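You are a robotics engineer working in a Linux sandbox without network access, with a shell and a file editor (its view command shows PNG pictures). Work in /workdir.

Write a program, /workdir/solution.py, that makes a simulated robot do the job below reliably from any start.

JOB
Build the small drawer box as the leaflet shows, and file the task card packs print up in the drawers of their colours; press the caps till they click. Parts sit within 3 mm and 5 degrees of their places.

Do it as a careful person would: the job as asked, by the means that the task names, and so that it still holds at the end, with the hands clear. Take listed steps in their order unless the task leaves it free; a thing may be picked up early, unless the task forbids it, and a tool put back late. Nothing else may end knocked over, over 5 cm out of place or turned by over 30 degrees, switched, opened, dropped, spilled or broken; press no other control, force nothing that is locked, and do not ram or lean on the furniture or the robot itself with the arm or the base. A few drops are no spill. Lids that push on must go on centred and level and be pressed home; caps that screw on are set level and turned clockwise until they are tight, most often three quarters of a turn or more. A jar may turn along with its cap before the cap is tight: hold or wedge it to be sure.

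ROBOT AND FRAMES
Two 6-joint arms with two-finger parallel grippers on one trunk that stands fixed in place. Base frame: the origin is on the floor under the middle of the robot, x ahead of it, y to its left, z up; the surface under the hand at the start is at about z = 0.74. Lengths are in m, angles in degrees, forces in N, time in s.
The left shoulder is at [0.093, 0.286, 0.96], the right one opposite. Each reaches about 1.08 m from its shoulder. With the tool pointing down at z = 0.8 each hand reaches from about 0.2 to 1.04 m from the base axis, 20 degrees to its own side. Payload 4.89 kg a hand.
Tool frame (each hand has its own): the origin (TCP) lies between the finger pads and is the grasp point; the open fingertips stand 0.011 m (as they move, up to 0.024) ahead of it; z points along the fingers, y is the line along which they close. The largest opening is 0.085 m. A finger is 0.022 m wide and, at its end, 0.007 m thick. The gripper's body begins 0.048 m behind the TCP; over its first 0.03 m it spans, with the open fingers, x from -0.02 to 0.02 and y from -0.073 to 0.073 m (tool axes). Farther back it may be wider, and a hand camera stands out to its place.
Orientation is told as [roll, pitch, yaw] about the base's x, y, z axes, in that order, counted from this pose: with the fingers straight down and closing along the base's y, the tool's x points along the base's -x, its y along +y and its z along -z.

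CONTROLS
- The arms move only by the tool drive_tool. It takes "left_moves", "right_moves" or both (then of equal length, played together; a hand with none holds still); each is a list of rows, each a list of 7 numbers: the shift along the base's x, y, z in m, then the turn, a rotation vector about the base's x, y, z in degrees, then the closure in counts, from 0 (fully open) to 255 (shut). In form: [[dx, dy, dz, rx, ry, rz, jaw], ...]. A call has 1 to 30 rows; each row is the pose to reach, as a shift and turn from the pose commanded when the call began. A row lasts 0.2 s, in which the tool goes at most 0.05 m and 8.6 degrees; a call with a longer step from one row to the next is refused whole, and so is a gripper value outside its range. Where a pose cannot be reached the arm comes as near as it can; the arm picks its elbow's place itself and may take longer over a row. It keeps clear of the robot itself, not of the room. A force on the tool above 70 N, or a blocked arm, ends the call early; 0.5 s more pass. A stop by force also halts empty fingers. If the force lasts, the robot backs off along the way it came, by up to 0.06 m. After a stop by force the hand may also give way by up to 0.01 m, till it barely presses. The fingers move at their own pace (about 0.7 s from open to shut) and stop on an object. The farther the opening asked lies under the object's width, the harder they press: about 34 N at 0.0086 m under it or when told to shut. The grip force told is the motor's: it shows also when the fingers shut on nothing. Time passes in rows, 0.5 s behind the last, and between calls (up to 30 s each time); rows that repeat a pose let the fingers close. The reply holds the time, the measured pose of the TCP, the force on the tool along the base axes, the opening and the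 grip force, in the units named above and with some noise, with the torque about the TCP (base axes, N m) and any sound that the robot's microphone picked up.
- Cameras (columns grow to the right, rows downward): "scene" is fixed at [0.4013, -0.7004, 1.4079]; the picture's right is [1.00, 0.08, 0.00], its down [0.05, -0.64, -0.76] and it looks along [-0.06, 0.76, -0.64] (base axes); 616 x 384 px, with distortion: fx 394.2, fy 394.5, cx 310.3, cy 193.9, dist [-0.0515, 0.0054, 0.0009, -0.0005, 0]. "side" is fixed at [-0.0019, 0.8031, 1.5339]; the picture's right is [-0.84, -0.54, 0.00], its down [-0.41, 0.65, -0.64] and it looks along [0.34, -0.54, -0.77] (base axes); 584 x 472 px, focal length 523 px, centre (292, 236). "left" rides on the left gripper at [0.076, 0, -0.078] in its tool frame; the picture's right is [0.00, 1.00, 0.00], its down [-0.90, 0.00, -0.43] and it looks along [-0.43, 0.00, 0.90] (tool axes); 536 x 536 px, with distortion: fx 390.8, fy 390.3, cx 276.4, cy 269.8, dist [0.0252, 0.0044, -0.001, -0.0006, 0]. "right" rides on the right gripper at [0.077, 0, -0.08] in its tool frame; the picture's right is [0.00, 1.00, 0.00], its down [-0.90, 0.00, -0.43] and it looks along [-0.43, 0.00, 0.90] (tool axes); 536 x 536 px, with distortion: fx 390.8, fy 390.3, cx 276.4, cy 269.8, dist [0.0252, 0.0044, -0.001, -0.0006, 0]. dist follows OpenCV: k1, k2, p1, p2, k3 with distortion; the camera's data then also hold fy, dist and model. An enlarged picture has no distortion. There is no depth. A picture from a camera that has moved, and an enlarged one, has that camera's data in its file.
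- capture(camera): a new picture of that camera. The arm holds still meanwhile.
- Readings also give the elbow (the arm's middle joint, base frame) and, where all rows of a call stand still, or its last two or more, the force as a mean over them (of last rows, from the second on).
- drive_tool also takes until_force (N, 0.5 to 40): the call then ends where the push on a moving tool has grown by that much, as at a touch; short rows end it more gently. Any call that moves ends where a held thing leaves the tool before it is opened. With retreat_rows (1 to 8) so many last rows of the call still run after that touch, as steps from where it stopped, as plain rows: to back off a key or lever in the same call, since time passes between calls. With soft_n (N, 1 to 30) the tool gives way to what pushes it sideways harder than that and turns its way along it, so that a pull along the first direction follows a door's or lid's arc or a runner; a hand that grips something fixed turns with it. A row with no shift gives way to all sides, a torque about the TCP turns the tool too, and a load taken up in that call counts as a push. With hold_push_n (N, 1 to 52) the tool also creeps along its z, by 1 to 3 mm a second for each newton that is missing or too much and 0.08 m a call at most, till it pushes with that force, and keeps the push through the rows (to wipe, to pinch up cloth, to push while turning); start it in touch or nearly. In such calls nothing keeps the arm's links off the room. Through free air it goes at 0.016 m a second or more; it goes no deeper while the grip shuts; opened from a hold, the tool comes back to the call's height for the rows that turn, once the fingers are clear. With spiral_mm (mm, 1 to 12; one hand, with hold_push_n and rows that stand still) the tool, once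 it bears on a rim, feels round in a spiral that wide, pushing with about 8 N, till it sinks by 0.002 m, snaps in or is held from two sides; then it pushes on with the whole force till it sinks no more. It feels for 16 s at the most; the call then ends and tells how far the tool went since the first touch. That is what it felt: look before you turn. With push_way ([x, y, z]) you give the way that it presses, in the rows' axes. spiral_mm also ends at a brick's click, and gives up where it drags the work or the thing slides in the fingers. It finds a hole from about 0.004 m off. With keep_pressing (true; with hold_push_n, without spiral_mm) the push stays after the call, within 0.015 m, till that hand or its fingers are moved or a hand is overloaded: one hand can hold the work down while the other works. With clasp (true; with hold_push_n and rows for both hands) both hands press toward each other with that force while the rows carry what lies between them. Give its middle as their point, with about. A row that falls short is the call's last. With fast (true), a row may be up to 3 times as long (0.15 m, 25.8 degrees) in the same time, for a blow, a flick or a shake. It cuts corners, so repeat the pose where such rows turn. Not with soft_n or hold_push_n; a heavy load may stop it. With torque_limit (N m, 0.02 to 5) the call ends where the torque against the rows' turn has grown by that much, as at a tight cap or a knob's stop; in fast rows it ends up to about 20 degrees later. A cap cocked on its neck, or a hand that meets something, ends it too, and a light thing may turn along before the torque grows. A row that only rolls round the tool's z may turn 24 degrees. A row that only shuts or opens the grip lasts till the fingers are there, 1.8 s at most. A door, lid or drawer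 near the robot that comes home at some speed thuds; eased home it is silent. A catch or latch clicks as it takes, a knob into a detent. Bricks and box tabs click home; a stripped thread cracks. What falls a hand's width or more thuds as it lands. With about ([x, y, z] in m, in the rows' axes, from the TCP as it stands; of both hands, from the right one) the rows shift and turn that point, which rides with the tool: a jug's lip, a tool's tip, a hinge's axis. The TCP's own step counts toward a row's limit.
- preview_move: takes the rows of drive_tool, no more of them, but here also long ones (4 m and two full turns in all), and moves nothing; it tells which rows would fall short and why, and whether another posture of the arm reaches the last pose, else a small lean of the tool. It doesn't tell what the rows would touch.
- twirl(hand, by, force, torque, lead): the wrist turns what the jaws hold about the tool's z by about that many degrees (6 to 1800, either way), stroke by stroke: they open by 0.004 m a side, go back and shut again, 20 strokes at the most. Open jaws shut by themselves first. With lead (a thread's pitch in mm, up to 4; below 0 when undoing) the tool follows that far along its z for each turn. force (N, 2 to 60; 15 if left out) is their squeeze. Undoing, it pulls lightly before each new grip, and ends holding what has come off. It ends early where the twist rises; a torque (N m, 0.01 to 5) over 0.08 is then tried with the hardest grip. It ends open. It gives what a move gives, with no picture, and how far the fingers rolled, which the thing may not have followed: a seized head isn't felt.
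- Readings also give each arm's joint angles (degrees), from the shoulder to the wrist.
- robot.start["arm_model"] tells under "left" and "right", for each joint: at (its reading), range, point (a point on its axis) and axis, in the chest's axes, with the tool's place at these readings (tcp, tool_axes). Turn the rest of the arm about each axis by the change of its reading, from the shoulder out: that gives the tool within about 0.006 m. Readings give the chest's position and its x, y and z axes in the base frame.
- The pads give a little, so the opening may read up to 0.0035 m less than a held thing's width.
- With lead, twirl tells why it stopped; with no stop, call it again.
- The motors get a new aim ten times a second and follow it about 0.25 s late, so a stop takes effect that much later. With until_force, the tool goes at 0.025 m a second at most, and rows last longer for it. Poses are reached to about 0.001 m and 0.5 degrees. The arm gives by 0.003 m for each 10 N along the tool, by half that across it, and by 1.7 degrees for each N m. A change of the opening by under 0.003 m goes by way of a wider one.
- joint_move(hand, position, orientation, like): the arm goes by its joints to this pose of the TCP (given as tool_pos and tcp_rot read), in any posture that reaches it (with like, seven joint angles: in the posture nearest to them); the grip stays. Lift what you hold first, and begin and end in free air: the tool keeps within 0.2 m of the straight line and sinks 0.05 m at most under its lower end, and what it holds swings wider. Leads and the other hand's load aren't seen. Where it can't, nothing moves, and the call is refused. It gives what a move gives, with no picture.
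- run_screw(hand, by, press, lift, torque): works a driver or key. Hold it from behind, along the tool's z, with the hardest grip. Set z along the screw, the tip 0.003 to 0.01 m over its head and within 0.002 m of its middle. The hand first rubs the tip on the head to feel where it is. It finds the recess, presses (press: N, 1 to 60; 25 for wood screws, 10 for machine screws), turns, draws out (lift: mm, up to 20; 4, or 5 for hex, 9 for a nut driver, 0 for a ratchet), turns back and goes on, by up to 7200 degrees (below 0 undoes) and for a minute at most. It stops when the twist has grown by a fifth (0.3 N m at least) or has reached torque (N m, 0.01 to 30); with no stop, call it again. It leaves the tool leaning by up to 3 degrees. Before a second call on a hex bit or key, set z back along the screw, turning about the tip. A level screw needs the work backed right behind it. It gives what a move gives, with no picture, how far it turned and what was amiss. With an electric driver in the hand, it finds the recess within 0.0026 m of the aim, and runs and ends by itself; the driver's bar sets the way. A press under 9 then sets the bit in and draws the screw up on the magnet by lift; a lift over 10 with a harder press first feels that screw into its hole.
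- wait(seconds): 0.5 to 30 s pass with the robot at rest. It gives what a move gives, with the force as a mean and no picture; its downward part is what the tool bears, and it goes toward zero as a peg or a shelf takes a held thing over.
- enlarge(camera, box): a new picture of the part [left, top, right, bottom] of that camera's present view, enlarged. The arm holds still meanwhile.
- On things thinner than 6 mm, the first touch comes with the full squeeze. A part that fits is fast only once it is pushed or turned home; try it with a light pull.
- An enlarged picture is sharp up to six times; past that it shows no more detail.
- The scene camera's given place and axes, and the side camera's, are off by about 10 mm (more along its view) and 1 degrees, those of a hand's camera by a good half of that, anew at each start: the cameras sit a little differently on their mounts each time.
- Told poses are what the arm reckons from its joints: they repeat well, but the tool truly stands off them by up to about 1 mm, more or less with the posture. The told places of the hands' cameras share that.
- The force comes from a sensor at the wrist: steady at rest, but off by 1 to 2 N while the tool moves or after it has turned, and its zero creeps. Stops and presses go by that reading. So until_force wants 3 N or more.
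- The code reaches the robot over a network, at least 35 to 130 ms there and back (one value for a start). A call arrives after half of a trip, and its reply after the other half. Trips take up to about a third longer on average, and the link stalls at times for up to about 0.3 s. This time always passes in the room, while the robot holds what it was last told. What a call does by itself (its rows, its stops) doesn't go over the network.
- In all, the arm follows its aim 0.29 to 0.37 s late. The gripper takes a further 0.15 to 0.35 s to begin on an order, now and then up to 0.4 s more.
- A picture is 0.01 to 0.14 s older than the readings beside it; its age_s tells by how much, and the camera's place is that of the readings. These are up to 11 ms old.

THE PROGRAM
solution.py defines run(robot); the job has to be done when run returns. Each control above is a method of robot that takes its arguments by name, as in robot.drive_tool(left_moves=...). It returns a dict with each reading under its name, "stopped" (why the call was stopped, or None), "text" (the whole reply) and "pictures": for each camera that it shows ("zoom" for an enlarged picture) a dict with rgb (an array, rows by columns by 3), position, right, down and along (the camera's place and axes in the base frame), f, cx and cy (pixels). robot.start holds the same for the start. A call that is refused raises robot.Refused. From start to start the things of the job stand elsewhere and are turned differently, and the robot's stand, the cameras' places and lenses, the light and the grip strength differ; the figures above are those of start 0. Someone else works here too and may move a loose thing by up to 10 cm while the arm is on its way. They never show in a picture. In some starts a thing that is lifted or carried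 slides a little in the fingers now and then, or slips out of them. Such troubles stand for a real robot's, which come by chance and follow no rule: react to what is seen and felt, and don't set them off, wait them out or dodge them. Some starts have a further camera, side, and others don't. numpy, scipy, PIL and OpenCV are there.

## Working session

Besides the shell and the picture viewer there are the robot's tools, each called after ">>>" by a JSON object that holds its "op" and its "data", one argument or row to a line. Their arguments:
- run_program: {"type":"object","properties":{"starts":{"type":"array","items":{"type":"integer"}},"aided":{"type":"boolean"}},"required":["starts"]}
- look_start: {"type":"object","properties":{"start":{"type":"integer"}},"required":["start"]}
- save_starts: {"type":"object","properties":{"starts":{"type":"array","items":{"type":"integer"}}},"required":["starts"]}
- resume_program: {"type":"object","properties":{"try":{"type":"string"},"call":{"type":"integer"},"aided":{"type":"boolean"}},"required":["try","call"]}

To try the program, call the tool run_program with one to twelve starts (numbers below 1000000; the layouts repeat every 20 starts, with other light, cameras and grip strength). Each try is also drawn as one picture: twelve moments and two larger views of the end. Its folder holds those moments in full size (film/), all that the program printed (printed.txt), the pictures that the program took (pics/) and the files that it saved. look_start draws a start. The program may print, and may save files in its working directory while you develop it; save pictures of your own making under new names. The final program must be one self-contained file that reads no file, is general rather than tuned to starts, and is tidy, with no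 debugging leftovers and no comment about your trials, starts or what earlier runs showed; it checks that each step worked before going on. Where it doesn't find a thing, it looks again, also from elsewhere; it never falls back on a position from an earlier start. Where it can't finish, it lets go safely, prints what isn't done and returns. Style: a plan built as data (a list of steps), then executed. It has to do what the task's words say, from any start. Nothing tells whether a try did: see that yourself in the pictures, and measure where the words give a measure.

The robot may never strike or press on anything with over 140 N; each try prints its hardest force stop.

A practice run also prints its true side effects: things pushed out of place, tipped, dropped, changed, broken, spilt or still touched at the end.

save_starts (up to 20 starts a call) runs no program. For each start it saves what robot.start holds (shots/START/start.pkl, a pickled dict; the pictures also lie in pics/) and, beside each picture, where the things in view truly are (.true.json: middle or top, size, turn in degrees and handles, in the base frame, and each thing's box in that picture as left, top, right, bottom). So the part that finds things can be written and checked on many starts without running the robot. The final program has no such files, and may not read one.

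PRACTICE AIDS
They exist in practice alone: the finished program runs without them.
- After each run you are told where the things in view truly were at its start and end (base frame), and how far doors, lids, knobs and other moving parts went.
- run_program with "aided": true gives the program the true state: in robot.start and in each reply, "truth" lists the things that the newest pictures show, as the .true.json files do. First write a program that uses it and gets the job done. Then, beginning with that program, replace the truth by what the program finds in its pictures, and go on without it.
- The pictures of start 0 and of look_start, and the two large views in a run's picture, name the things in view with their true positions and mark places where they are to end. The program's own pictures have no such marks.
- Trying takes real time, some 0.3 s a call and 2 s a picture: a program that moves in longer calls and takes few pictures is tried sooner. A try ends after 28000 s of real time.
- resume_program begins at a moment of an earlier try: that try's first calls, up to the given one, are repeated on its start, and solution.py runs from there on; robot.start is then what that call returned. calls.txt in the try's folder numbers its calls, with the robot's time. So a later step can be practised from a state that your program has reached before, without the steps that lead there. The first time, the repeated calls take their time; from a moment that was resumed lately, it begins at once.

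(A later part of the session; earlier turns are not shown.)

```bash
cd /workdir; cat src/e_bench.py
```

```text
# ---------------------------------------------------------------- the bench

# Where each camera stands to see the whole table: x, y to its own side, z, yaw and lean.
SURVEY = ((370, 410, 1210, 0, 25), (620, 420, 1220, 0, 25), (500, 300, 1180, -60, 10), (640, 190, 1230, 0, 28),
          (400, 160, 1200, 0, 25), (360, 170, 1200, 0, -8), (400, 50, 1200, 0, -5))
HOVER, SAFE = 65.0, 1040.0


@dataclass(eq=False)
class Thing:
    """A part or a fixture; its offset counts from what carries it, else from the base.

    bound holds the carrier and the seat that it was last brought to.
    """
    kind: Kind
    colour: str = None
    offset: np.ndarray = None
    carrier: object = None
    lost: bool = True
    bound: tuple = None

    @property
    def name(self):
        return f"{self.colour} {self.kind.name}" if self.colour else self.kind.name

    @property
    def pose(self):
        return self.carrier.pose @ self.offset if self.carrier else self.offset

    def put(self, pose, carrier=None):
        self.offset, self.carrier, self.lost = inverse(carrier.pose) @ pose if carrier else pose, carrier, False

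    def rides_on(self, other):
        return self is other or self.carrier is other or isinstance(self.carrier, Thing) and self.carrier.rides_on(other)

    def hull(self, margin=0.0):
        return apply(self.pose, corners(self.kind.bounds + [[-margin], [margin]]))

    def holds(self, other):
        """Whether the other thing reaches into this one."""
        points = apply(inverse(self.pose) @ other.pose, skin(other.kind.bounds, 8))
        return ((points > self.kind.bounds[0] + 2) & (points < self.kind.bounds[1] - 2)).all(axis=1).any()

    def distances(self, points):
        solids = self.kind.bounds[None] if self.kind in (DRAWER, CAP, RACK) else self.kind.shape.solids
        return clearances(solids, apply(inverse(self.pose), points))


def lies_at(thing, pose, slack=2.6, swing=4.5):
    error = inverse(pose) @ thing.pose
    twist = 0 if thing.kind is CAP else wrap(yaw_of(error), thing.kind.period)
    return (np.linalg.norm(apply(error, thing.kind.middle) - thing.kind.middle) < slack
            and np.hypot(tilt_of(error), twist) < swing)


def fixture(name, solid, pose):
    return Thing(Kind(name, Shape([solid], []), []), offset=pose, lost=False)


def find_leaflet(spots, views):
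    """The leaflet on its stand: the widest steep plane that these spots lie in."""
    spots = spots[(np.abs(spots[:, 2] - TABLE - 180) < 145) & (np.abs(spots[:, 1] - 80) < 450)]
    sparse = spots[np.unique(np.round(spots / 20), axis=0, return_index=True)[1]]
    best = []
    for a, b, c in np.random.default_rng(0).choice(sparse, (3000, 3)) if len(sparse) else []:
        normal = unit(np.cross(b - a, c - a))
        near = sparse[np.abs((sparse - a) @ normal) < 4]
        if 0.3 < abs(normal[2]) < 0.7 and len(near) > len(best):
            best = near
    if len(best) < 10:
        raise Setback("the leaflet is not to be seen")
    normal = np.linalg.svd(best - best.mean(axis=0), full_matrices=False)[2][2]
    normal *= np.sign(normal[2])
    across = unit(np.cross([0, 0, 1], normal))
    pose = shift(*best.mean(axis=0))
    pose[:3, :3] = np.c_[across, np.cross(normal, across), normal]
    pose = pose @ shift(y=(TABLE - pose[2, 3]) / pose[2, 1])
    # The navy plan view in the bottom row tells where the sheet lies within its plane.
    offsets = np.arange(-180, 181, 4)
    points = np.array([apply(pose @ shift(x), LEAFLET_PLAN_VIEW) for x in offsets])
    navy = sum(sample(np.float32(tinted(view, "navy") * view.open_area), view.project(points)) for view in views)
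    return Thing(LEAFLET, offset=pose @ shift(offsets[navy.mean(axis=1).argmax()]), lost=False)


def find_boards(views, middle):
    """The wooden boards that lie on the table round this point."""
    wood = np.uint8(chart(views, "wood", None, TABLE + BOARD) > 0.5)
    wood = cv2.morphologyEx(wood, cv2.MORPH_OPEN, np.ones((5, 5), np.uint8))
    count, labels = cv2.connectedComponents(cv2.dilate(wood, np.ones((5, 5), np.uint8)))
    boards = []
    for label in range(1, count):
        cells = np.argwhere((labels == label) & (wood > 0))[:, ::-1] * CELL + CHART_CORNER
        centre, size, yaw = cv2.minAreaRect(np.float32(cells))
        if len(cells) > 1500 and max(size) < 500 and np.linalg.norm(centre - middle) < 500:
            boards.append(fixture("board", box(size[0] / 2 + 1, size[1] / 2 + 1, (0, BOARD - 1)), level(*centre, TABLE, yaw)))
    return boards


class Bench:
    """The two hands, and what is known of the things on the table."""

    def __init__(self, robot):
        self.hands = [Hand(robot, "left"), Hand(robot, "right")]
        self.frame, self.plate, self.back = Thing(FRAME), Thing(PLATE), Thing(BACK)
        self.sides, self.caps = [Thing(SIDE) for _ in SIDES], [Thing(CAP) for _ in PINS]
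        self.drawers = {colour: Thing(DRAWER, colour) for colour in COLOURS}
        self.packs = {colour: [Thing(PACK, colour) for _ in SIDES] for colour in COLOURS}
        self.parts = [self.plate, self.frame, self.back, *self.sides, *self.drawers.values(),
                      *itertools.chain(*self.packs.values()), *self.caps]
        self.boards, self.racks, self.leaflet, self.site, self.area = [], [], None, None, None
        self.tried = Counter()

    # -- room

    def around(self, *ignored):
        """Everything whose place is known, without these and what they carry."""
        return [thing for thing in (*self.parts, *self.boards, *self.racks, self.leaflet)
                if thing and thing.offset is not None and not any(thing.rides_on(other) for other in ignored if other)]

    def riders(self, carrier):
        return [thing for thing in self.parts if thing.carrier is carrier]

    def known(self):
        return [thing for thing in self.around(*self.boards, *self.racks) if not thing.lost]

    def screens(self, thing):
        """What may hide this thing from a camera."""
        return [(other.kind.shape, other.pose) for other in self.known() if other is not thing]

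    def gaps(self, points, *ignored):
        """How near these points come to each thing, where that is under 50 mm."""
        gaps = [50.0]
        for thing in self.around(*ignored):
            hull = thing.hull(50)
            near = points[((points > hull.min(axis=0)) & (points < hull.max(axis=0))).all(axis=1)]
            if len(near):
                gaps.append(thing.distances(near).min())
        return np.array(gaps)

    def path(self, hand, start, goal):
        """Poses that go up, over everything in the way and down to the goal; a load stays as low as it can."""
        def clearance(a, b):
            poses = between(raised(a, -a[2, 3]), raised(b, -b[2, 3]), 25, 9)
            points = np.vstack([part for pose in poses for part in (hand.body(pose, gap)[::2], apply(pose, load))])
            lowest = max(floor, TABLE + 25 - points[:, 2].min())
            return next((z for z in np.arange(lowest, 1200, 15) if self.gaps(points + [0, 0, z], hand).min() > margin), 1200)

        ends = start[2, 3], goal[2, 3]
        gap, margin, floor = (hand.gap, 22, min(ends)) if hand.load else (FULL_GAP, 30, max(ends))
        load = apply(hand.load.offset, skin(hand.load.kind.bounds, 12)) if hand.load else np.zeros((1, 3))
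        way = [start, *hand.swing(start, raised(goal, ends[0] - ends[1]))]
        heights = np.array([ends[0], *map(clearance, way, way[1:]), ends[1]])
        heights = np.minimum(np.maximum.accumulate(heights), np.maximum.accumulate(heights[::-1])[::-1])
        poses = [start]
        for pose, z in zip([*way[1:], goal], heights[1:]):
            if abs(z - poses[-1][2, 3]) > 0.1:
                corner = raised(poses[-1], z - poses[-1][2, 3])
                poses += [poses[-1], *between(poses[-1], corner, 45, 8), corner]
            poses.append(raised(pose, z - pose[2, 3]))
        return [*poses[1:], goal]

    def route(self, hand, goal):
        """Takes the hand to the goal, if need be by way of open air on its own side; gives whether it can."""
        poses = self.path(hand, hand.pose, goal)
        if not hand.follows(poses):
            via = tool_pose(450, 220 * hand.side, SAFE)
            poses = self.path(hand, hand.pose, via) + self.path(hand, via, goal)
            if not hand.follows(poses):
                return False
        hand.drive(poses)
        return True

    def make_way(self, hand):
        for other in sorted(self.hands, key=lambda other: other.pose[2, 3]):
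            if other is not hand and distance(other.pose, other.rest) > 30:
                self.route(other, other.rest)

    def travel(self, hand, goal):
        self.make_way(hand)
        if not self.route(hand, goal):
            raise Setback(f"the {hand.name} hand finds no way")

    # -- looking

    def peer(self, hand, pose):
        """Takes the open hand to a place to look from, if it can go there."""
        if self.gaps(hand.body(pose, FULL_GAP)).min() < 35:
            return False
        self.make_way(hand)
        hand.set_gap(FULL_GAP)
        return self.route(hand, pose)

    def look_at(self, thing, count=2, margin=15.0, hand=None):
        """Pictures of the thing and this much round it, from directions that differ."""
        middle, screens = apply(thing.pose, thing.kind.middle), self.screens(thing)
        marks = apply(thing.pose, skin(thing.kind.bounds, 30))
        options = []
        for arm, yaw, lean, far in itertools.product([hand] if hand else self.hands, range(0, 360, 30), (0, 12, 26, 40), (0, 70)):
            pose = tool_pose(*middle, yaw, lean) @ shift(*-arm.mount[:3, 3])
            back = (pose @ arm.mount)[:3, :3] @ [0, 0.12, -1]
            pose = shift(*back * (max(1.7 * (thing.kind.radius + margin) + 70, (SAFE - pose[2, 3]) / back[2]) + far)) @ pose
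            if arm.reaches(pose) and abs(arm.wrist(pose)) < 125:
                eye = (pose @ arm.mount)[:3, 3]
                hidden = np.mean(np.any([shape.hides(place, eye, marks) for shape, place in screens] or [[0]], axis=0))
                cost = 10 * hidden + far / 90 + np.linalg.norm(middle[:2] - arm.base) / 150
                options.append((cost, arm, pose, unit(eye - middle)))
        views, ways = [], []
        while options and len(views) < count:
            options.sort(key=lambda o: o[0] + angle(o[1].pose, o[2]) / 90 + sum(
                12 * max(0, 0.6 - np.linalg.norm(o[3] - way)) + 3 * (o[1] is not view.hand) for way, view in zip(ways, views)))
            _, arm, pose, way = options.pop(0)
            if self.peer(arm, pose):
                views.append(arm.look(thing.hull(margin)))
                ways.append(way)
        return views

    def confirm(self, thing, views, method=settle):
        """Whether the views show the thing about where it is thought to be; if so, its place is put right."""
        found = method(thing.kind, thing.pose, views, self.screens(thing))
        good = convincing(thing, found, views, self.screens(thing))
        if good:
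            thing.put(found.pose, thing.carrier)
        return good

    def taken(self, kind, pose):
        """Whether a known thing is where a part in this pose would be."""
        points = apply(pose, [kind.middle, [0, 0, 5]])
        return any(other.distances(points).min() < 3 or np.linalg.norm(points[0] - apply(other.pose, other.kind.middle)) < 14
                   for other in self.known() if other.kind is kind or other.kind is not DRAWER)

    def spot(self, things, views):
        """Looks for lost things of one sort in these views, and once more at each doubtful place."""
        def remoteness(pose):
            return min([distance(pose, other.pose) for other in self.parts if not other.lost], default=0) / 1500

        kind, colour = things[0].kind, things[0].colour
        candidates = [(likeness - remoteness(pose), pose) for likeness, pose in search(kind, colour, views)]
        candidates = sorted((entry for entry in candidates if entry[0] > 0.3 and not self.taken(kind, entry[1])), key=lambda entry: -entry[0])
        fits = [(likeness, identify(kind, pose, views, self.screens(None))) for likeness, pose in candidates[:2 * len(things) + 1]]
        for likeness, found in sorted(fits, key=lambda entry: -entry[0] - entry[1].support):
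            thing = next((thing for thing in things if thing.lost), None)
            if thing and likeness + found.support > 0.9 and not self.taken(kind, found.pose):
                candidate = Thing(kind, colour, found.pose)
                if likeness < (0.72 if kind is CAP else 0.55) or found.support < 0.7 or tilt_of(found.pose) > 45:
                    nearer = self.look_at(candidate)
                    found = identify(kind, found.pose, nearer, self.screens(None))
                    if not convincing(candidate, found, nearer, self.screens(None)):
                        continue
                thing.put(found.pose)
        return not any(thing.lost for thing in things)

    def overview(self, hand):
        """Pictures of this hand's half of the table, each time from slightly other places."""
        aside = 25 * wrap(self.tried[hand], 3)
        self.tried[hand] += 1
        poses = [tool_pose(x + aside, y * hand.side + 40 + aside, z, yaw * hand.side, lean) for x, y, z, yaw, lean in SURVEY]
        return [hand.look() for pose in poses if self.peer(hand, pose @ shift(*-CAMERA_MOUNT[:3, 3]))]

    def trace(self, thing, views):
        """Looks in these views for a thing that may have come to lie in any way."""
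        kind, screens = thing.kind, self.screens(thing)
        alike = [apply(other.pose, corners(solid)) for other in self.known() for solid in other.kind.shape.solids
                 if not other.rides_on(thing) and (other.colour == thing.colour or other is self.leaflet)]
        fits = [identify(kind, pose, views, screens) for pose in locate(kind, thing.colour, views, alike, thing.pose)]
        fits = [found for found in fits if not self.taken(kind, found.pose) and convincing(thing, found, views, screens)]
        if fits:
            thing.put(max(fits, key=lambda found: found.evidence).pose)
        return bool(fits)

    def find_again(self, thing):
        """Finds a thing that is not where it was: in its seat, round that place or anywhere on the table."""
        place = Thing(thing.kind, offset=level(*thing.pose[:2, 3], TABLE))
        if thing.bound:
            seated = Thing(thing.kind, thing.colour, thing.bound[1], thing.bound[0])
            if distance(seated.pose, raised(place.pose, seated.pose[2, 3] - TABLE)) < 60:
                found = close_look(thing.kind, seated.pose, self.look_at(seated), self.screens(thing))
                if found.support > 0.75:
                    thing.put(found.pose, seated.carrier)
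                    return
        thing.put(thing.pose)
        thing.lost = True
        views = self.look_at(place, 4, max(30, 170 - thing.kind.radius))
        if self.riders(thing) and self.confirm(thing, views, sweep) or thing is not self.frame and self.trace(thing, views):
            return
        if not self.spot([thing], views) and not self.spot([thing], [view for hand in self.hands for view in self.overview(hand)]):
            raise Setback(f"the {thing.name} is not to be seen")

    # -- handling

    def ways(self, thing, start, goals, holds):
        """Each hand, grip and goal by which the thing can go on from this pose; those with the most room come first."""
        def crowding(hand, tool, *gaps):
            points = np.vstack([hand.body(tool, gap) for gap in gaps] + [hand.body(backed(tool, 25), gaps[0])[::2]])
            room = self.gaps(points, thing) if points[:, 2].min() > TABLE - 0.5 else np.zeros(1)
            return np.inf if room.min() < 0.5 else np.sum((12 - room).clip(0) ** 2) / 10 + max(0, tilt_of(tool @ DOWN) - 35) / 5

        def suits(hand, tool):
            return tilt_of(tool @ DOWN) < 68 and hand.reaches(tool) and hand.reaches(raised(tool, HOVER))

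        options = []
        for grip, hand in itertools.product(holds, self.hands):
            tool = start @ grip.pose
            if suits(hand, tool) and any(tilt_of(goal @ grip.pose @ DOWN) < 68 for goal in goals):
                cost = grip.cost + 2 * self.tried[thing, grip] ** 2 + crowding(hand, tool, grip.opening, grip.width)
                cost += abs(hand.wrist(tool)) / 120 + np.linalg.norm(tool[:2, 3] - hand.base) / 100
                options += [[cost + abs(hand.wrist(goal @ grip.pose)) / 60, False, hand, grip, goal]
                            for goal in goals if cost < np.inf and suits(hand, goal @ grip.pose)]
        offered = Counter()
        while options:
            options.sort(key=lambda option: option[0])
            cost, complete, hand, grip, goal = options.pop(0)
            if not complete and offered[hand, grip] < 3:
                options.append([cost + crowding(hand, goal @ grip.pose, min(grip.width + 8, FULL_GAP)), True, hand, grip, goal])
            elif cost < np.inf and offered[hand, grip] < 3:
                offered[hand, grip] += 1
                yield hand, grip, goal

    def manages(self, hand, first, second):
        self.make_way(hand)
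        return hand.follows(hand.swing(hand.pose, first)[::-3][::-1] + hand.swing(first, second)[::-3][::-1])

    def choose(self, thing, goals, holds):
        """The best hand, grip and goal that the arm can manage, if there are such."""
        return next(((hand, grip, goal) for hand, grip, goal in itertools.islice(self.ways(thing, thing.pose, goals, holds), 40)
                     if self.manages(hand, thing.pose @ grip.pose, goal @ grip.pose)), None)

    def approach(self, thing, hand, grip):
        """Brings the open fingers round the thing; gives whether it is still there between them."""
        hand.set_gap(FULL_GAP)
        self.travel(hand, backed(thing.pose @ grip.pose, HOVER))
        thought = thing.pose
        if not self.confirm(thing, [hand.look(thing.hull(12))], close_look):
            return False
        if not lies_at(thing, thought, 15, 15):
            raise Setback(f"the {thing.name} lies otherwise than it seemed")
        if thing.kind in (DRAWER, PACK, PLATE):
            thing.put(bedded(thing.pose), thing.carrier)
        tool = thing.pose @ grip.pose
        hand.grip(grip.opening)
        hand.move(backed(tool, min(thing.hull()[:, 2].max() + 35 - tool[2, 3], HOVER)), rest=0)
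        hand.move(tool, step=10, until_force=8)
        if distance(hand.pose, tool) < 2.5 and self.stays(thing, hand.look()):
            return True
        hand.rise(HOVER)
        return False

    def stays(self, thing, view, slack=3.5):
        found = fit(thing.kind.shape, thing.pose, [view], (2, 2, 1, 1, 1, 2), self.screens(thing))
        return found.evidence > -20 and distance(found.pose, thing.pose) < slack

    def take(self, thing, goals, holds):
        """Grips the thing so that it can go to one of the goals; gives the hand and that goal, if there are such."""
        choice = self.choose(thing, goals, holds)
        if not choice:
            return None
        hand, grip, goal = choice
        self.tried[thing, grip] += 1
        if not self.approach(thing, hand, grip):
            self.lose(thing, "is not where it was seen")
        hand.grip(0)
        if abs(hand.gap - grip.width + 1) > 3.5:
            hand.grip(grip.opening)
            hand.rise(HOVER)
            self.lose(thing, "is not between the fingers")
        seen = apply(inverse(hand.pose), (thing.pose @ grip.pose)[:3, 3])
        thing.put(hand.pose @ shift(seen[0]) @ inverse(grip.pose), hand)
        hand.load, hand.source = thing, hand.pose
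        return hand, goal

    def lose(self, thing, why):
        thing.lost = True
        raise Setback(f"the {thing.name} {why}")

    def check_load(self, hand, *views):
        """Measures how the held thing sits in the fingers, also where it has slid down or aside between them."""
        def measure(slide):
            return fit(thing.kind.shape, thing.pose @ pads @ slide @ inverse(pads), views, (2, 0.4, 2, 0.7, 3, 0.7),
                       self.screens(thing), axes=pads @ inverse(slide))

        def likeliest(slides):
            return max(map(measure, slides), key=lambda found: min(found.support, found.count / 30)
                       - distance(found.pose @ pads, thing.pose @ pads) / 400 - angle(found.pose, thing.pose) / 150)

        thing = hand.load
        pads = inverse(thing.offset) @ shift(z=15)
        sags = [shift(*hand.pose[2, :3] * [-way, 0, -way]) for way in range(0, 19, 3)]
        found = likeliest(sags)
        if found.support < 0.8:
            found = likeliest(sag @ shift(x) @ turn(y=tip) for sag in sags[::2] for x in range(-12, 13, 6) for tip in range(-20, 21, 10))
        if found.support < 0.6:
            raise Setback(f"the {thing.name} does not sit in the fingers as it should")
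        thing.put(found.pose, hand)

    def release(self, hand, carrier=None, wider=14.0):
        thing, hand.load = hand.load, None
        thing.put(thing.pose, carrier)
        hand.grip(min(hand.gap + wider, FULL_GAP))
```

```bash
cd /workdir; sed -n 1,300p src/f_job.py
```

```text
# ---------------------------------------------------------------- places

LANE = Kind("lane", Shape([box(88, 76, (0, 30)), box(66, (-184, 0), (0, 30))], []), [])
BACK_SLOT = shift(0, 47.5, FLOOR)
SIDE_SLOTS = (shift(58.75, 0, FLOOR), level(-58.75, 0, FLOOR, 180))
SHELVES = [shift(z=FLOOR + PITCH * k) for k in range(len(COLOURS))]
AJAR = (-58, -58, -58, -5)
POCKETS = [shift(25.5 * side, 0, 4.5) for side in SIDES]
DROP = 6.0
PLATE_SEAT = shift(z=POST_TOP)
CAP_SEATS = [shift(x, y, POST_TOP + 5.5) for x, y in PINS]


def holding(hand, pose):
    """The tool's pose that gives the held thing this pose."""
    return pose @ inverse(hand.load.offset)


def upright(pose, height=0.0):
    """The pose stood straight, about the point at this height on its axis."""
    return level(*apply(pose, [0, 0, height]), yaw_of(pose)) @ shift(z=-height)


def on_runners(offset):
    """A drawer's pose in the frame, set to the height at which it lies on the front ends of the nearest runners."""
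    return raised(offset, -wrap(apply(offset, [0, -43 - offset[1, 3], 0])[2] - FLOOR, PITCH))


def turns(thing, pose):
    """All the poses in which the thing is the same as in this one."""
    return [pose @ turn(z=yaw) for yaw in range(0, 360, thing.kind.period)]


def table_area(bench):
    """The part of the table that is sure to be there: all between the things, and back to the leaflet's stand."""
    points = [point[:2] for thing in bench.parts + bench.boards for point in thing.hull()]
    points += [(bench.leaflet.pose[0, 3] + 170, point[1]) for board in bench.boards for point in board.hull()]
    return cv2.convexHull(np.float32(points))


def on_table(bench, points):
    return all(cv2.pointPolygonTest(bench.area, point[:2].tolist(), False) >= 0 for point in points)


def in_lane(bench, site):
    lane = Thing(LANE, offset=site)
    return [thing for thing in bench.parts if thing is not bench.frame and not thing.carrier
            and lane.distances(apply(thing.pose, skin(thing.kind.bounds, 15))).min() < 0]


def choose_site(bench):
    """Where the frame can stand on the bare table with its front to the robot and room for a drawer before it."""
    floor, tall = patch(70, 60, 3, 20), skin(FRAME.bounds, 30)
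    x, y = bench.frame.pose[:2, 3]
    options = []
    for dx, dy in itertools.product(range(-140, 141, 20), range(-130, 131, 10)):
        site = level(x + dx, y + dy, TABLE, -90)
        flat = min([50, *(board.distances(apply(site, floor)).min() for board in bench.boards)])
        room = min(thing.distances(apply(site, tall)).min() for thing in (bench.leaflet, bench.back, *bench.sides))
        if flat > 10 and room > 25 and site[0, 3] > 390 and on_table(bench, apply(site, corners(BASE))):
            reach = min(340, *(np.linalg.norm(apply(site, [0, -170, 0])[:2] - hand.base) for hand in bench.hands))
            ease = min(flat, 30) / 15 + min(room, 70) / 25 + site[0, 3] / 200 + reach / 30
            options.append((len(in_lane(bench, site)) - ease, site))
    if not options:
        raise Setback("there is no room to build the box")
    return min(options, key=lambda option: option[0])[1]


def free_places(bench, thing):
    """Roomy, flat and near places where the thing could be laid, each turned every way."""
    lane, reach = Thing(LANE, offset=bench.site), np.linalg.norm(thing.kind.bounds[1, :2])
    low, high = bench.area[:, 0].min(axis=0), bench.area[:, 0].max(axis=0)
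    spots = patch((max(low[0], 240), high[0]), (low[1], high[1]), TABLE + 10, 12)
    rooms = np.min([other.distances(spots) - 30 * (other.hull()[:, 2].max() > TABLE + 60)
                    for other in (lane, *bench.around(thing, *bench.boards))], axis=0) - reach
    options = []
    for spot, room in zip(spots[rooms > 2], rooms[rooms > 2]):
        if on_table(bench, dots(ring(*spot, reach), 50)):
            rim = dots(ring(*spot[:2], TABLE + 3, max(reach, 40)), 20)
            on_board = np.any([board.distances(rim) < 0 for board in bench.boards] or [[False]], axis=0)
            cramped = min(np.linalg.norm(spot[:2] - hand.base) for hand in bench.hands) < 295
            cost = np.linalg.norm(spot - thing.pose[:3, 3]) / 15 - min(room, 25) + 25 * (on_board.any() != on_board.all()) + 25 * cramped
            options.append((cost, level(*spot[:2], TABLE + BOARD * on_board.any(), yaw_of(thing.pose))))
    places = []
    for _, place in sorted(options, key=lambda option: option[0]):
        if len(places) < 3 and all(distance(place, other) > 20 for other in places):
            places.append(place)
    return [place @ turn(z=yaw) for place in places for yaw in range(0, 360, 45)]


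# ---------------------------------------------------------------- carrying

def lift(bench, hand):
    """Lifts the held thing; a drawer that reaches into the frame is drawn out of it first."""
    inside = apply(inverse(bench.frame.pose), hand.load.hull())
    if hand.load.kind is DRAWER and bench.frame.holds(hand.load):
        hand.move(shift(*bench.frame.pose[:2, 1] * (-66 - inside[:, 1].max()), 0.5) @ hand.pose, step=5)
        hand.source = hand.pose
    hand.move(raised(hand.pose, 30), step=12, rest=0)


def lay_down(bench, hand, goal):
    """Sets the held thing down and looks whether it stands there."""
    thing = hand.load
    bench.travel(hand, holding(hand, raised(goal, 30)))
    bench.check_load(hand, hand.look(thing.hull(10)))
    hand.move(holding(hand, raised(goal, 14)), rest=1)
    hand.move(holding(hand, raised(goal, -1.5)), step=2.5, until_force=5)
    if hand.stopped and hand.body(hand.pose, hand.gap)[:, 2].min() < thing.hull()[:, 2].min() + 1:
        hand.move(raised(hand.pose, 1.5), rest=0)
    bench.release(hand)
    thing.put(min(thing.kind.turned(goal, thing.kind.rests[0]), key=tilt_of))
    hand.rise(HOVER)
    if not bench.confirm(thing, [hand.look(thing.hull(12))], close_look):
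        bench.lose(thing, "does not lie where it was put")


def lay_aside(bench, thing, handy=lambda place: True):
    """Lays the thing at a free place: upright and handy if that can be done, else in the next best way."""
    kind, places = thing.kind, free_places(bench, thing)
    rests = [[place @ kind.resting(spin) for place in places for spin in spins] for spins in kind.rests]
    for goals, usual in ((filter(handy, rests[0]), True), *((goals, False) for goals in rests)):
        taken = bench.take(thing, [raised(goal, DROP) for goal in goals], kind.grips if usual else kind.all_grips)
        if taken:
            lift(bench, taken[0])
            return lay_down(bench, taken[0], raised(taken[1], -DROP))
    bench.lose(thing, "is out of reach")


def fetch(bench, thing, goals, holds=None):
    """Lifts the thing so that it can go to one of the goals, by way of free places if need be."""
    holds = holds or thing.kind.grips
    for _ in range(4):
        taken = bench.take(thing, goals, holds)
        if taken:
            lift(bench, taken[0])
            return taken
        lay_aside(bench, thing, lambda place: any(bench.ways(thing, place, goals, holds)))
    bench.lose(thing, "is out of reach")


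def clear_lane(bench, site, wanted):
    for thing in in_lane(bench, site):
        if thing is not wanted:
            lay_aside(bench, thing)


def measure_frame(bench, views):
    frame = bench.frame
    if not bench.confirm(frame, views, sweep):
        bench.lose(frame, "is not where it was")
    frame.put(bedded(upright(frame.pose, 70)))


def measure_drawer(bench, drawer, hand):
    """Measures the frame, the drawer in it and the packs in the drawer."""
    views = bench.look_at(drawer, margin=45, hand=hand)
    measure_frame(bench, views)
    for thing, method in ((drawer, settle), *((pack, settle_flat) for pack in bench.riders(drawer))):
        if not bench.confirm(thing, views, method):
            bench.lose(thing, "is not to be seen in its place")


def prepare(bench, thing, goals, holds=None):
    """Measures the frame with the hand that is going to bring this thing to it."""
    choice = bench.choose(thing, goals, holds or thing.kind.grips)
    measure_frame(bench, bench.look_at(bench.frame, hand=choice and choice[0]))


def aim(bench, view):
    """Measures the frame in a picture from the hand that holds a part over it."""
    frame = bench.frame
    found = fit(FRAME.shape, frame.pose, [view], (1.5, 1.5, 0.5, 0.2, 0.2, 0.7), bench.screens(frame), axes=PLATE_SEAT)
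    if found.support < 0.6:
        bench.lose(frame, "is not where it was")
    frame.put(upright(found.pose, POST_TOP))


def feel_in(hand, mouth, depth, offsets):
    """Lowers the held part from over the mouth into it, trying these offsets till it goes in.

    It always comes down in stages, because the joints have some play and settle only while they turn one way.
    """
    for offset in offsets:
        place = mouth @ shift(*offset)
        hand.move(holding(hand, raised(place, 14)), step=5, rest=0, until_force=10)
        for height in (7, 2):
            hand.move(holding(hand, raised(place, height)), step=5, rest=0, until_force=8)
        hand.move(holding(hand, raised(place, -depth)), step=1.2, rest=1, until_force=5)
        if not hand.stopped:
            return shift(*offset)
    raise Setback(f"the {hand.load.name} does not go in")


def leave_seated(bench, hand, carrier, seat, wider=14.0):
    """Lets go of the held thing in its seat and measures how it sits."""
    thing = hand.load
    bench.release(hand, carrier, wider)
    thing.offset = seat
    hand.rise(HOVER)
    check_seated(bench, thing, seat, [hand.look(thing.hull(12))])


def check_seated(bench, thing, seat, views):
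    """Measures the thing in these views and, unless they show it in its seat, along with its carrier in new ones."""
    method = settle_flat if thing.kind in (SIDE, BACK, PLATE) else settle
    if bench.confirm(thing, views, method) and lies_at(thing, thing.carrier.pose @ seat):
        return
    views = bench.look_at(thing, 3, 30)
    bench.confirm(thing.carrier, views)
    thing.offset = max(seat, thing.offset,
                       key=lambda guess: settle(thing.kind, thing.carrier.pose @ guess, views, bench.screens(thing)).evidence)
    if not bench.confirm(thing, views):
        bench.lose(thing, "is not to be seen in its place")
    if not lies_at(thing, thing.carrier.pose @ seat):
        raise Setback(f"the {thing.name} does not sit in its place")


# ---------------------------------------------------------------- the steps

def put_back(bench):
    """Sets down what a hand still holds where it came from."""
    for hand in bench.hands:
        if hand.load:
            thing = hand.load
            if hand.gap > 1:
                bench.travel(hand, raised(hand.source, 50))
                hand.move(raised(hand.pose, TABLE - 1 - thing.hull()[:, 2].min()), step=4, until_force=8)
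            bench.release(hand)
            thing.lost = True
            hand.rise(HOVER)


def hands_empty(bench):
    return not any(hand.load for hand in bench.hands)


def survey(bench):
    views, spots = [], []
    for hand in bench.hands:
        own = bench.overview(hand)
        hand.mount = CAMERA_MOUNT
        spots.append(calibrate(hand, own))
        hand.white = table_colour(own)
        views += own
    bench.leaflet = find_leaflet(np.vstack(spots), views)
    for name, things in itertools.groupby([thing for thing in bench.parts if thing.lost], lambda thing: thing.name):
        if name == SIDE.name:
            views += bench.look_at(bench.back, 2, 70)
        if not bench.spot(list(things), views):
            raise Setback(f"a {name} is not to be seen")
    slots = [bench.back.pose @ turn(z=90), *(side.pose @ shift(SIDE.centre[0]) for side in bench.sides)]
    bench.racks = [Thing(RACK, offset=slot, lost=False) for slot in slots]
    bench.boards = find_boards(views, bench.frame.pose[:2, 3])
    bench.area = table_area(bench)
    bench.site = choose_site(bench)


def surveyed(bench):
    return bench.site is not None


def find_strays(bench):
    for thing in bench.parts:
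        if thing.lost:
            bench.find_again(thing)
            if thing.bound and thing.bound[0].holds(thing):
                thing.put(thing.pose, thing.bound[0])


def all_found(bench):
    return not any(thing.lost for thing in bench.parts)


def stand_frame(bench):
    clear_lane(bench, bench.site, bench.frame)
    lay_down(bench, *fetch(bench, bench.frame, [bench.site]))


def frame_stands(bench):
    return surveyed(bench) and lies_at(bench.frame, bench.site, *((120, 25) if bench.riders(bench.frame) else (8, 4)))


def fit_panel(bench, panel, slot):
    if panel.kind is BACK:
        prepare(bench, panel, turns(panel, bench.frame.pose @ slot))
    hand, goal = fetch(bench, panel, turns(panel, bench.frame.pose @ slot))
    slot = inverse(bench.frame.pose) @ goal
    panel.bound = bench.frame, slot
    # Outside the frame the panel's near end stands out against the light table.
    bench.travel(hand, holding(hand, bench.frame.pose @ shift(*24 * unit(slot[:2, 3]), PIN_TOP + 4) @ slot))
    ends, whole = panel.hull(7), hand.look()
    bench.check_load(hand, whole, hand.look(ends[apply(inverse(hand.pose), ends)[:, 0] > 0]))
    aim(bench, whole)
    goal = bench.frame.pose @ slot
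    hand.move(holding(hand, raised(goal, PIN_TOP - 4)))
    offsets = [(0, 0), (0.6, 0), (-0.6, 0), (0, 0.9), (0, -0.9), (1.2, 0), (-1.2, 0), (0.6, 0.9), (-0.6, -0.9), (-0.6, 0.9), (0.6, -0.9)]
    goal = goal @ feel_in(hand, raised(goal, POST_TOP - FLOOR), 7, offsets if panel.kind is SIDE else [o[::-1] for o in offsets])
```

```bash
cd /workdir; sed -n 301,600p src/f_job.py; cat devtail.py
```

```text
    hand.move(holding(hand, raised(goal, 4)), step=5, rest=0, until_force=15)
    hand.move(holding(hand, raised(goal, -5)), step=1.5, until_force=6)
    if panel.pose[2, 3] > goal[2, 3] + 12:
        raise Setback(f"the {panel.name} sticks in its grooves")
    leave_seated(bench, hand, bench.frame, slot)


def in_frame(bench, thing, seat):
    return thing.carrier is bench.frame and not thing.lost and lies_at(thing, bench.frame.pose @ seat)


def threading(shelf, side):
    """Poses in the frame that lead a drawer in with one back corner first.

    The corner goes to its post and down onto its runner, which line the drawer up before the rest follows.
    """
    high, dip = (3, 10) if shelf[2, 3] > FLOOR else (-0.3, -1)
    stages = [(-3, -52, 8, 5, dip), (-3, -52, high, 5, dip), (-3, -40, high, 5, dip), (2, -40, high, 5, dip),
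              (2, -40, high, 0, dip), (1, -40, -0.5, 0, dip), (0.5, -38, -0.3, 0, 0)]
    return [shelf @ shift((52.5 + x) * side, y, z) @ turn(z=yaw * side) @ turn(x=pitch) @ shift(-52.5 * side, -43.75)
            for x, y, z, yaw, pitch in stages]


def start_drawer(bench, drawer, shelf, ajar):
    """Brings the empty drawer so far onto its runners that it stays there."""
    frame, seat = bench.frame, shelf @ shift(y=ajar)
    drawer.bound = frame, seat
    if drawer.carrier:
        lay_aside(bench, drawer)
    clear_lane(bench, frame.pose, drawer)
    prepare(bench, drawer, [frame.pose @ seat], FRONT_GRIPS)
    hand, _ = fetch(bench, drawer, [frame.pose @ seat], FRONT_GRIPS)
    outside, gripped = frame.pose @ shelf @ shift(0, -122, 12), drawer.offset
    bench.travel(hand, holding(hand, outside))
    bench.check_load(hand, hand.look())
    if lies_at(drawer, hand.pose @ gripped, 1.5, 1.0):
        drawer.offset = gripped
    bench.tried[drawer] += 1
    way = [holding(hand, frame.pose @ pose) for pose in (*threading(shelf, SIDES[bench.tried[drawer] % 2]), raised(seat, 0.3))]
    hand.move(way[0], step=10, rest=0)
    hand.drive(through(way, 4, 3), until_force=14)
    if hand.stopped or not bench.stays(frame, hand.look(), 7):
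        hand.move(shift(*(outside[:2, 3] - drawer.pose[:2, 3])) @ hand.pose, step=5)
        bench.lose(frame, f"has caught the {drawer.name} at its opening")
    bench.release(hand, frame)
    hand.rise(HOVER)
    drawer.offset = seat @ turn(x=2)
    measure_drawer(bench, drawer, hand)


def on_shelf(bench, drawer, shelf, ajar):
    return drawer.carrier is bench.frame and not drawer.lost and any(
        lies_at(drawer, bench.frame.pose @ shelf @ shift(y=y), 8, 9) for y in range(ajar, 1, 2))


def measure_pack(bench, hand, pack):
    """Measures how the pack lies in its drawer, from where the hand is or else from other places."""
    def shown(views, method):
        return bench.confirm(pack.carrier, views) and bench.confirm(pack, views, method)

    if not shown([hand.look(pack.carrier.hull(5))], settle_flat) and not shown(bench.look_at(pack, 3, 30), close_look):
        bench.lose(pack, "is not to be seen in its drawer")


def file_pack(bench, pack, drawer):
    """The fingers don't fit into the drawer, so the pack's far end is set down first and the held end let go."""
    def tilted(height):
        return drawer.pose @ pocket @ shift(0, 34.7 + height / 6, height) @ turn(x=-17) @ shift(y=-35)

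    others = [other.pose for other in bench.riders(drawer) if other is not pack]
    pocket = max(POCKETS, key=lambda place: min((distance(drawer.pose @ place, other) for other in others), default=0))
    pack.bound, drawer.offset = (drawer, pocket), on_runners(drawer.offset)
    hand, goal = fetch(bench, pack, [tilted(7)], FOOT_GRIPS)
    bench.travel(hand, holding(hand, shift(*drawer.pose[:3, :3] @ [0, -38, 31]) @ goal))
    view = hand.look()
    bench.check_load(hand, view)
    if not bench.confirm(drawer, [view], settle_flat):
        bench.lose(drawer, "is not where it was")
    tools = [holding(hand, tilted(height)) for height in np.arange(0.5, 16, 0.5)]
    tool = next((tool for tool in tools if bench.gaps(hand.body(tool, hand.gap + 9), hand).min() > 1.3), None)
    if tool is None:
        raise Setback(f"the {pack.name} has slid too far in the fingers")
    past_runner = shift(*drawer.pose[:3, :3] @ -pocket[:3, 3] / 15) @ tool
    hand.move(raised(past_runner, 34), step=15, rest=0)
    hand.move(raised(past_runner, 27), rest=0, until_force=6)
    hand.drive([*through([hand.pose, raised(tool, 18), tool], 4, 3), tool], until_force=4)
    if hand.stopped and distance(hand.pose, tool) > 4:
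        bench.lose(drawer, "is in the way of the pack")
    bench.release(hand, drawer, 9)
    pack.offset = pocket
    hand.rise(HOVER)
    measure_pack(bench, hand, pack)


def filed(bench, pack, drawer):
    return pack.carrier is drawer and not pack.lost and any(lies_at(pack, drawer.pose @ pocket, 8, 9) for pocket in POCKETS)


def pocket_of(pack):
    """Where the pack should lie in its drawer; it will creep forward a little as the drawer is shut."""
    places = [pack.carrier.pose @ pocket @ shift(y=-pack.carrier.offset[1, 3] / 100) for pocket in POCKETS]
    return min(places, key=lambda place: distance(place, pack.pose))


def centre_pack(bench, pack, drawer):
    """Slides the pack to the middle of its pocket with two fingertips on its top."""
    choice = bench.choose(pack, [pocket_of(pack)], TOUCHES)
    if not choice:
        raise Setback(f"the {pack.name} is out of reach")
    hand, touch, _ = choice
    hand.set_gap(FULL_GAP)
    bench.travel(hand, raised(pack.pose @ touch.pose, HOVER))
    measure_pack(bench, hand, pack)
    if not centred(bench, pack, drawer):
        hand.grip(touch.opening)
        hand.move(pack.pose @ touch.pose, step=15, rest=0)
        hand.move(raised(hand.pose, -15), step=0.6, until_force=3)
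        pressed = raised(hand.pose, -1.5)
        hand.drive(through([hand.pose, pressed, pocket_of(pack) @ inverse(pack.pose) @ pressed], 1, 1))
        pack.put(pocket_of(pack), drawer)
        hand.rise(HOVER)
        measure_pack(bench, hand, pack)


def centred(bench, pack, drawer):
    return filed(bench, pack, drawer) and lies_at(pack, pocket_of(pack), *((1.8, 3) if drawer.offset[1, 3] < -2.5 else (3, 5)))


def shut_drawer(bench, drawer, shelf):
    """Pushes the drawer home with a fingertip on each side of its knob.

    The fingers rise on the way, or the sagging drawer would jam; they go briskly, or the packs would creep.
    """
    def pushing(y):
        z = np.interp(y, [-66, -41, 0], [-14, 4, 6]) if shelf[2, 3] > FLOOR else 0
        return bench.frame.pose @ shelf @ shift(0, y, z) @ push

    def depth():
        return drawer.offset[1, 3]

    for push, hand in itertools.product(PUSHES, sorted(bench.hands, key=lambda hand: distance(hand.pose, drawer.pose))):
        if hand.reaches(pushing(-75)) and hand.reaches(pushing(0)) and bench.manages(hand, pushing(depth() - 16), pushing(0)):
            break
    else:
        raise Setback(f"the {drawer.name} is out of reach")
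    measure_drawer(bench, drawer, hand)
    bench.travel(hand, raised(pushing(depth() - 16), 50))
    hand.grip(36)
    hand.move(pushing(depth() - 12), step=15, rest=0, until_force=10)
    reach = 0.0
    for _ in range(4):
        hand.drive(map(pushing, np.arange(depth() - 8, -41, 4)), until_force=6)
        if not hand.stopped:
            hand.drive(map(pushing, np.arange(-7, max(depth(), -40), -10)[::-1]))
            hand.move(pushing(reach), step=3, until_force=6)
        felt = reach - distance(hand.pose, pushing(reach))
        drawer.offset = shelf @ shift(y=felt)
        hand.move(pushing(felt - 12), rest=0)
        if not bench.confirm(drawer, [hand.look()]) or depth() > -1.3:
            break
        reach = reach if felt < reach - 2 else min(reach - depth(), 4)
    hand.move(pushing(felt - 30), step=15, rest=0)
    hand.rise(HOVER)
    measure_drawer(bench, drawer, hand)


def is_shut(bench, drawer, shelf):
    return in_frame(bench, drawer, shelf) and drawer.offset[1, 3] > -1.8


def fit_plate(bench, plate, seat):
    prepare(bench, plate, turns(plate, bench.frame.pose @ seat))
    hand, goal = fetch(bench, plate, turns(plate, bench.frame.pose @ seat))
    seat = inverse(bench.frame.pose) @ goal
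    plate.bound = bench.frame, seat
    bench.travel(hand, holding(hand, raised(goal, 32)))
    bench.check_load(hand, hand.look())
    goal = goal @ feel_in(hand, raised(goal, PIN_TOP - POST_TOP), 7, [(0, 0), (1.5, 0), (-1.5, 0), (0, 1.5), (0, -1.5)])
    hand.move(holding(hand, raised(goal, -3)), step=2, until_force=8)
    leave_seated(bench, hand, bench.frame, seat)


def press_cap(bench, cap, seat):
    hand, goal = fetch(bench, cap, turns(cap, raised(bench.frame.pose @ seat, 10)))
    seat = inverse(bench.frame.pose) @ raised(goal, -10)
    # Held a little away from the camera, the cap leaves its pin in view.
    bench.travel(hand, holding(hand, raised(goal, 18)) @ shift(x=-14))
    bench.check_load(hand, hand.look(cap.hull(10)))
    aim(bench, hand.look())
    goal, clicks = bench.frame.pose @ seat, hand.clicks
    goal = goal @ feel_in(hand, raised(goal, PIN_TOP - seat[2, 3]), 5, [(0, 0), (1.4, 0), (-1.4, 0), (0, 1.4), (0, -1.4)])
    for push in (14, 8, 8):
        hand.move(holding(hand, raised(goal, -12)), step=1, until_force=push)
        if hand.clicks > clicks:
            leave_seated(bench, hand, bench.frame, seat)
            return
    raise Setback("the cap does not click")


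def clear_hands(bench):
    bench.make_way(None)


def hands_clear(bench):
    return all(distance(hand.pose, hand.rest) < 30 for hand in bench.hands)


# ---------------------------------------------------------------- the plan

TRIES, ROUNDS = 6, 150


@dataclass(eq=False)
class Step:
    """What to do, how to tell that it is done, and whether the later steps depend on it."""
    text: str
    action: object
    done: object
    arguments: tuple = ()
    vital: bool = True


def make_plan(bench):
    plan = [Step("free the hands", put_back, hands_empty),
            Step("find the parts", survey, surveyed),
            Step("find what has moved", find_strays, all_found),
            Step("stand the frame with its front to the robot", stand_frame, frame_stands),
            Step("slide in the back panel", fit_panel, in_frame, (bench.back, BACK_SLOT))]
    plan += [Step(f"slide in side panel {k}", fit_panel, in_frame, pair) for k, pair in enumerate(zip(bench.sides, SIDE_SLOTS), 1)]
    for colour, shelf, ajar in zip(COLOURS, SHELVES, AJAR):
        drawer, packs = bench.drawers[colour], list(enumerate(bench.packs[colour], 1))
        plan.append(Step(f"start the {colour} drawer on its runners", start_drawer, on_shelf, (drawer, shelf, ajar)))
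        plan += [Step(f"file {colour} pack {k}", file_pack, filed, (pack, drawer)) for k, pack in packs]
        plan += [Step(f"centre {colour} pack {k}", centre_pack, centred, (pack, drawer), vital=False) for k, pack in packs]
        plan.append(Step(f"shut the {colour} drawer", shut_drawer, is_shut, (drawer, shelf)))
    plan.append(Step("set the top plate on the pins", fit_plate, in_frame, (bench.plate, PLATE_SEAT)))
    plan += [Step(f"press on cap {k}", press_cap, in_frame, pair) for k, pair in enumerate(zip(bench.caps, CAP_SEATS), 1)]
    return plan + [Step("take the hands away", clear_hands, hands_clear)]


def run(robot):
    """Always does the first step of the plan that is not done, so a mishap leads back to the step that mends it."""
    def open_steps():
        return [step for step in plan if not step.done(bench, *step.arguments)]

    def attempt(step):
        try:
            step.action(bench, *step.arguments)
        except (Setback, robot.Refused) as setback:
            print(f"While trying to {step.text}: {setback}.")
        return step.done(bench, *step.arguments)

    bench = Bench(robot)
    plan, failures = make_plan(bench), Counter()
    for _ in range(ROUNDS):
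        step = next((step for step in open_steps() if step.vital or failures[step] < TRIES), None)
        if not step or failures[step] == TRIES:
            break
        failures[step] = 0 if attempt(step) else failures[step] + 1
    for step in (plan[0], plan[-1]):
        if step in open_steps():
            attempt(step)
    undone = "; ".join(step.text for step in open_steps())
    print(f"Not done: {undone}." if undone else "The box is built and the packs are filed.")


# ======== development only
import pickle, time, traceback, os, sys
np.set_printoptions(precision=1,suppress=True,linewidth=170)
def vec(T): return np.r_[T[:3,3],rotation_of(T)]
LOG=open('log.txt','w',buffering=1)
def log(*a): print(*a,file=LOG)
os.makedirs('v',exist_ok=True)
_T=Counter(); _N=Counter(); RESUME=None; LAX=False
_n=[0]; _truth=[None]; _calls=[0]
_vi=View.__init__
def _init(self,hand,picture):
    _vi(self,hand,picture); self.n=-1
    if 'position' in picture:
        self.n=_n[0]; _n[0]+=1
        pic={k:v for k,v in picture.items() if k!='rgb'}; pic['png']=cv2.imencode('.jpg',np.asarray(picture['rgb']),[1,98,cv2.IMWRITE_JPEG_SAMPLING_FACTOR,cv2.IMWRITE_JPEG_SAMPLING_FACTOR_444])[1]
        pickle.dump(dict(hand=hand.name,pose=hand.pose,gap=hand.gap,picture=pic,truth=_truth[0]),open(f'v/{self.n}.pkl','wb'))
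View.__init__=_init
_fit=fit; _k=[0]
KINDS={'frame':FRAME,'side':SIDE,'back':BACK,'drawer':DRAWER,'pack':PACK,'plate':PLATE,'cap':CAP}
def _name(shape): return next((n for n,k in KINDS.items() if k.shape is shape),None)
def fit(shape,guess,views,spread,others=(),**kw):
    r=_fit(shape,guess,views,spread,others,**kw); nm=_name(shape)
    if views and views[0].n>=0 and not (sys._getframe(1).f_code.co_name=='measure' and sys._getframe(2).f_locals.get('found') and r.support<.85):
        _k[0]+=1; r.k=_k[0]
        if _quiet[0]<2 or sys._getframe(2).f_locals.get('best') is None or sys._getframe(2).f_locals['best'].pose is guess: pickle.dump(dict(name=nm or vars(shape),guess=guess,views=[v.n for v in views],spread=spread,kw=kw,others=[(s.solids,p) for s,p in others],pose=r.pose),open(f'v/f{_k[0]}.pkl','wb'))
        pickle.dump({h.name:(h.mount,h.white) for h in _B[0].hands},open('v/hands.pkl','wb'))
        f=sys._getframe(1)
        while f.f_code.co_name in ('<genexpr>','settle','identify','confirm','<listcomp>'): f=f.f_back
        if not _quiet[0]: log(f'  fit{_k[0]} {f.f_code.co_name} {nm} v{[v.n for v in views]} s={r.support:.2f} n={sum(len(m[1]) for m in r.matches)} d={vec(inverse(guess)@r.pose)} at {r.pose[:3,3]}')
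    return r
_quiet=[0]; _id=identify
def identify(kind,guess,views,others):
    k=_k[0]; _quiet[0]=1
    try: r=_id(kind,guess,views,others)
    finally: _quiet[0]=0
    f=sys._getframe(1)
    while f.f_code.co_name in ('<genexpr>','confirm','<listcomp>'): f=f.f_back
    log(f'  fit{getattr(r,"k",0)} {f.f_code.co_name} id {kind.name} s={r.support:.2f} n={sum(len(m[1]) for m in r.matches)} d={vec(inverse(guess)@r.pose)} at {r.pose[:3,3]} tilt {tilt_of(r.pose):.0f}'); return r
_sw=sweep
def sweep(kind,guess,*a):
    k=_k[0]; _quiet[0]=2
    try: r=_sw(kind,guess,*a)
    finally: _quiet[0]=0
    log(f'  fit{getattr(r,"k",0)} sweep {kind.name} x{_k[0]-k} s={r.support:.2f} n={sum(len(m[1]) for m in r.matches)} d={vec(inverse(guess)@r.pose)} at {r.pose[:3,3]}'); return r
_ag=agreement
def agreement(*a):
    r=_ag(*a); log(f'    agree {r:.2f}'); return r
class Spy:
    def __init__(s,r):
        s.r=r; s.start=r.start; s.Refused=r.Refused
        if RESUME: s.start=dict(r.start,pictures={n:s.capture(camera=n)['pictures'][n] for n in ('left','right')})
    def __getattr__(s,n):
        def call(**kw):
            _calls[0]+=1
            t=time.time(); r=getattr(s.r,n)(**kw); _T[n]+=time.time()-t; _N[n]+=1; _truth[0]=r.get('truth',_truth[0])
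            if n=='drive_tool':
                h='left' if 'left_moves' in kw else 'right'; o={k:v for k,v in kw.items() if 'moves' not in k}
                f=sys._getframe(1)
                while f.f_code.co_name in ('drive','move','grip'): f=f.f_back
                extra={k:v for k,v in r.items() if 'sound' in k or 'hear' in k}
                log(f"    #{_calls[0]} {f.f_code.co_name} {h[0]} {np.array(r[h+'_tool_pos'])*1000} F{np.array(r[h+'_wrist_force'])} g{r[h+'_finger_gap']*1000:.1f}",o or '',(r['stopped'] or '')[:90],extra or '',[l for l in r['text'].split('\n') if any(w in l for w in ('click','thud','sound'))] or '')
            if n=='preview_move' and 'fall short' in r['text']: log('    PREVIEW',list(kw),len(list(kw.values())[0]),r['text'][:400].replace('\n',' | '))
            return r
        return call
def _save(b,text):
    if b.site is not None and not any(h.load for h in b.hands) and not os.path.exists(f'v/{text}.state'): pickle.dump(dict(parts=[(t.offset,b.parts.index(t.carrier) if t.carrier in b.parts else None,t.lost) for t in b.parts],hands=[(h.mount,h.white,h.jaw) for h in b.hands],leaflet=b.leaflet.pose,boards=[(t.name,t.kind.bounds,t.pose) for t in b.boards],racks=[(t.name,t.kind.bounds,t.pose) for t in b.racks],bound=[t.bound and (b.parts.index(t.bound[0]),t.bound[1]) for t in b.parts],site=b.site,area=b.area),open(f'v/{text}.state','wb'))
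def _load(b,run,text):
    d=pickle.load(open(f'/workdir/runs/{run}/v/{text}.state','rb'))
    for t,(o,c,l) in zip(b.parts,d['parts']): t.offset,t.carrier,t.lost=o,None if c is None else b.parts[c],l
    for h,x in zip(b.hands,d['hands']): h.mount,h.white,h.jaw=x
    b.leaflet=Thing(LEAFLET,offset=d['leaflet'],lost=False); b.boards=[fixture(*x) for x in d['boards']]; b.site,b.area=d['site'],d['area']; b.racks=[fixture(*x) for x in d['racks']]
    for t,x in zip(b.parts,d['bound']): t.bound=x and (b.parts[x[0]],x[1])
_B=[None]; _mp=make_plan; _run=run
def make_plan(bench):
    _B[0]=bench; plan=_mp(bench); t0=time.time()
    def wrapped(step):
        def action(*a):
            log(f'STEP {step.text} t={time.time()-t0:.0f} cpu={time.process_time():.0f} call={_calls[0]}')
            _save(bench,_calls[0])
            try:
                step.action(*a)
                if a[1:] and a[1].carrier: log('  SEAT',step.text,vec(a[1].offset))
            except Exception as e:
                log('  FAIL',step.text,':',repr(e),[f'{f.name}:{f.lineno}' for f in traceback.extract_tb(e.__traceback__)[1:]])
                if not (LAX and 'sit in its place' in str(e)): raise
        return Step(step.text,action,step.done,step.arguments,step.vital)
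    if RESUME:
        _load(bench,*RESUME)
    return [wrapped(s) for s in plan if not any(w in s.text for w in SKIP)]
def run(robot):
    t0=time.time()
    try: _run(Spy(robot))
    except Exception as e: print(repr(e)); log(traceback.format_exc())
    log(f'END t={time.time()-t0:.0f} cpu={time.process_time():.0f} pics={_n[0]}',{k:(_N[k],round(v)) for k,v in _T.items()})
```

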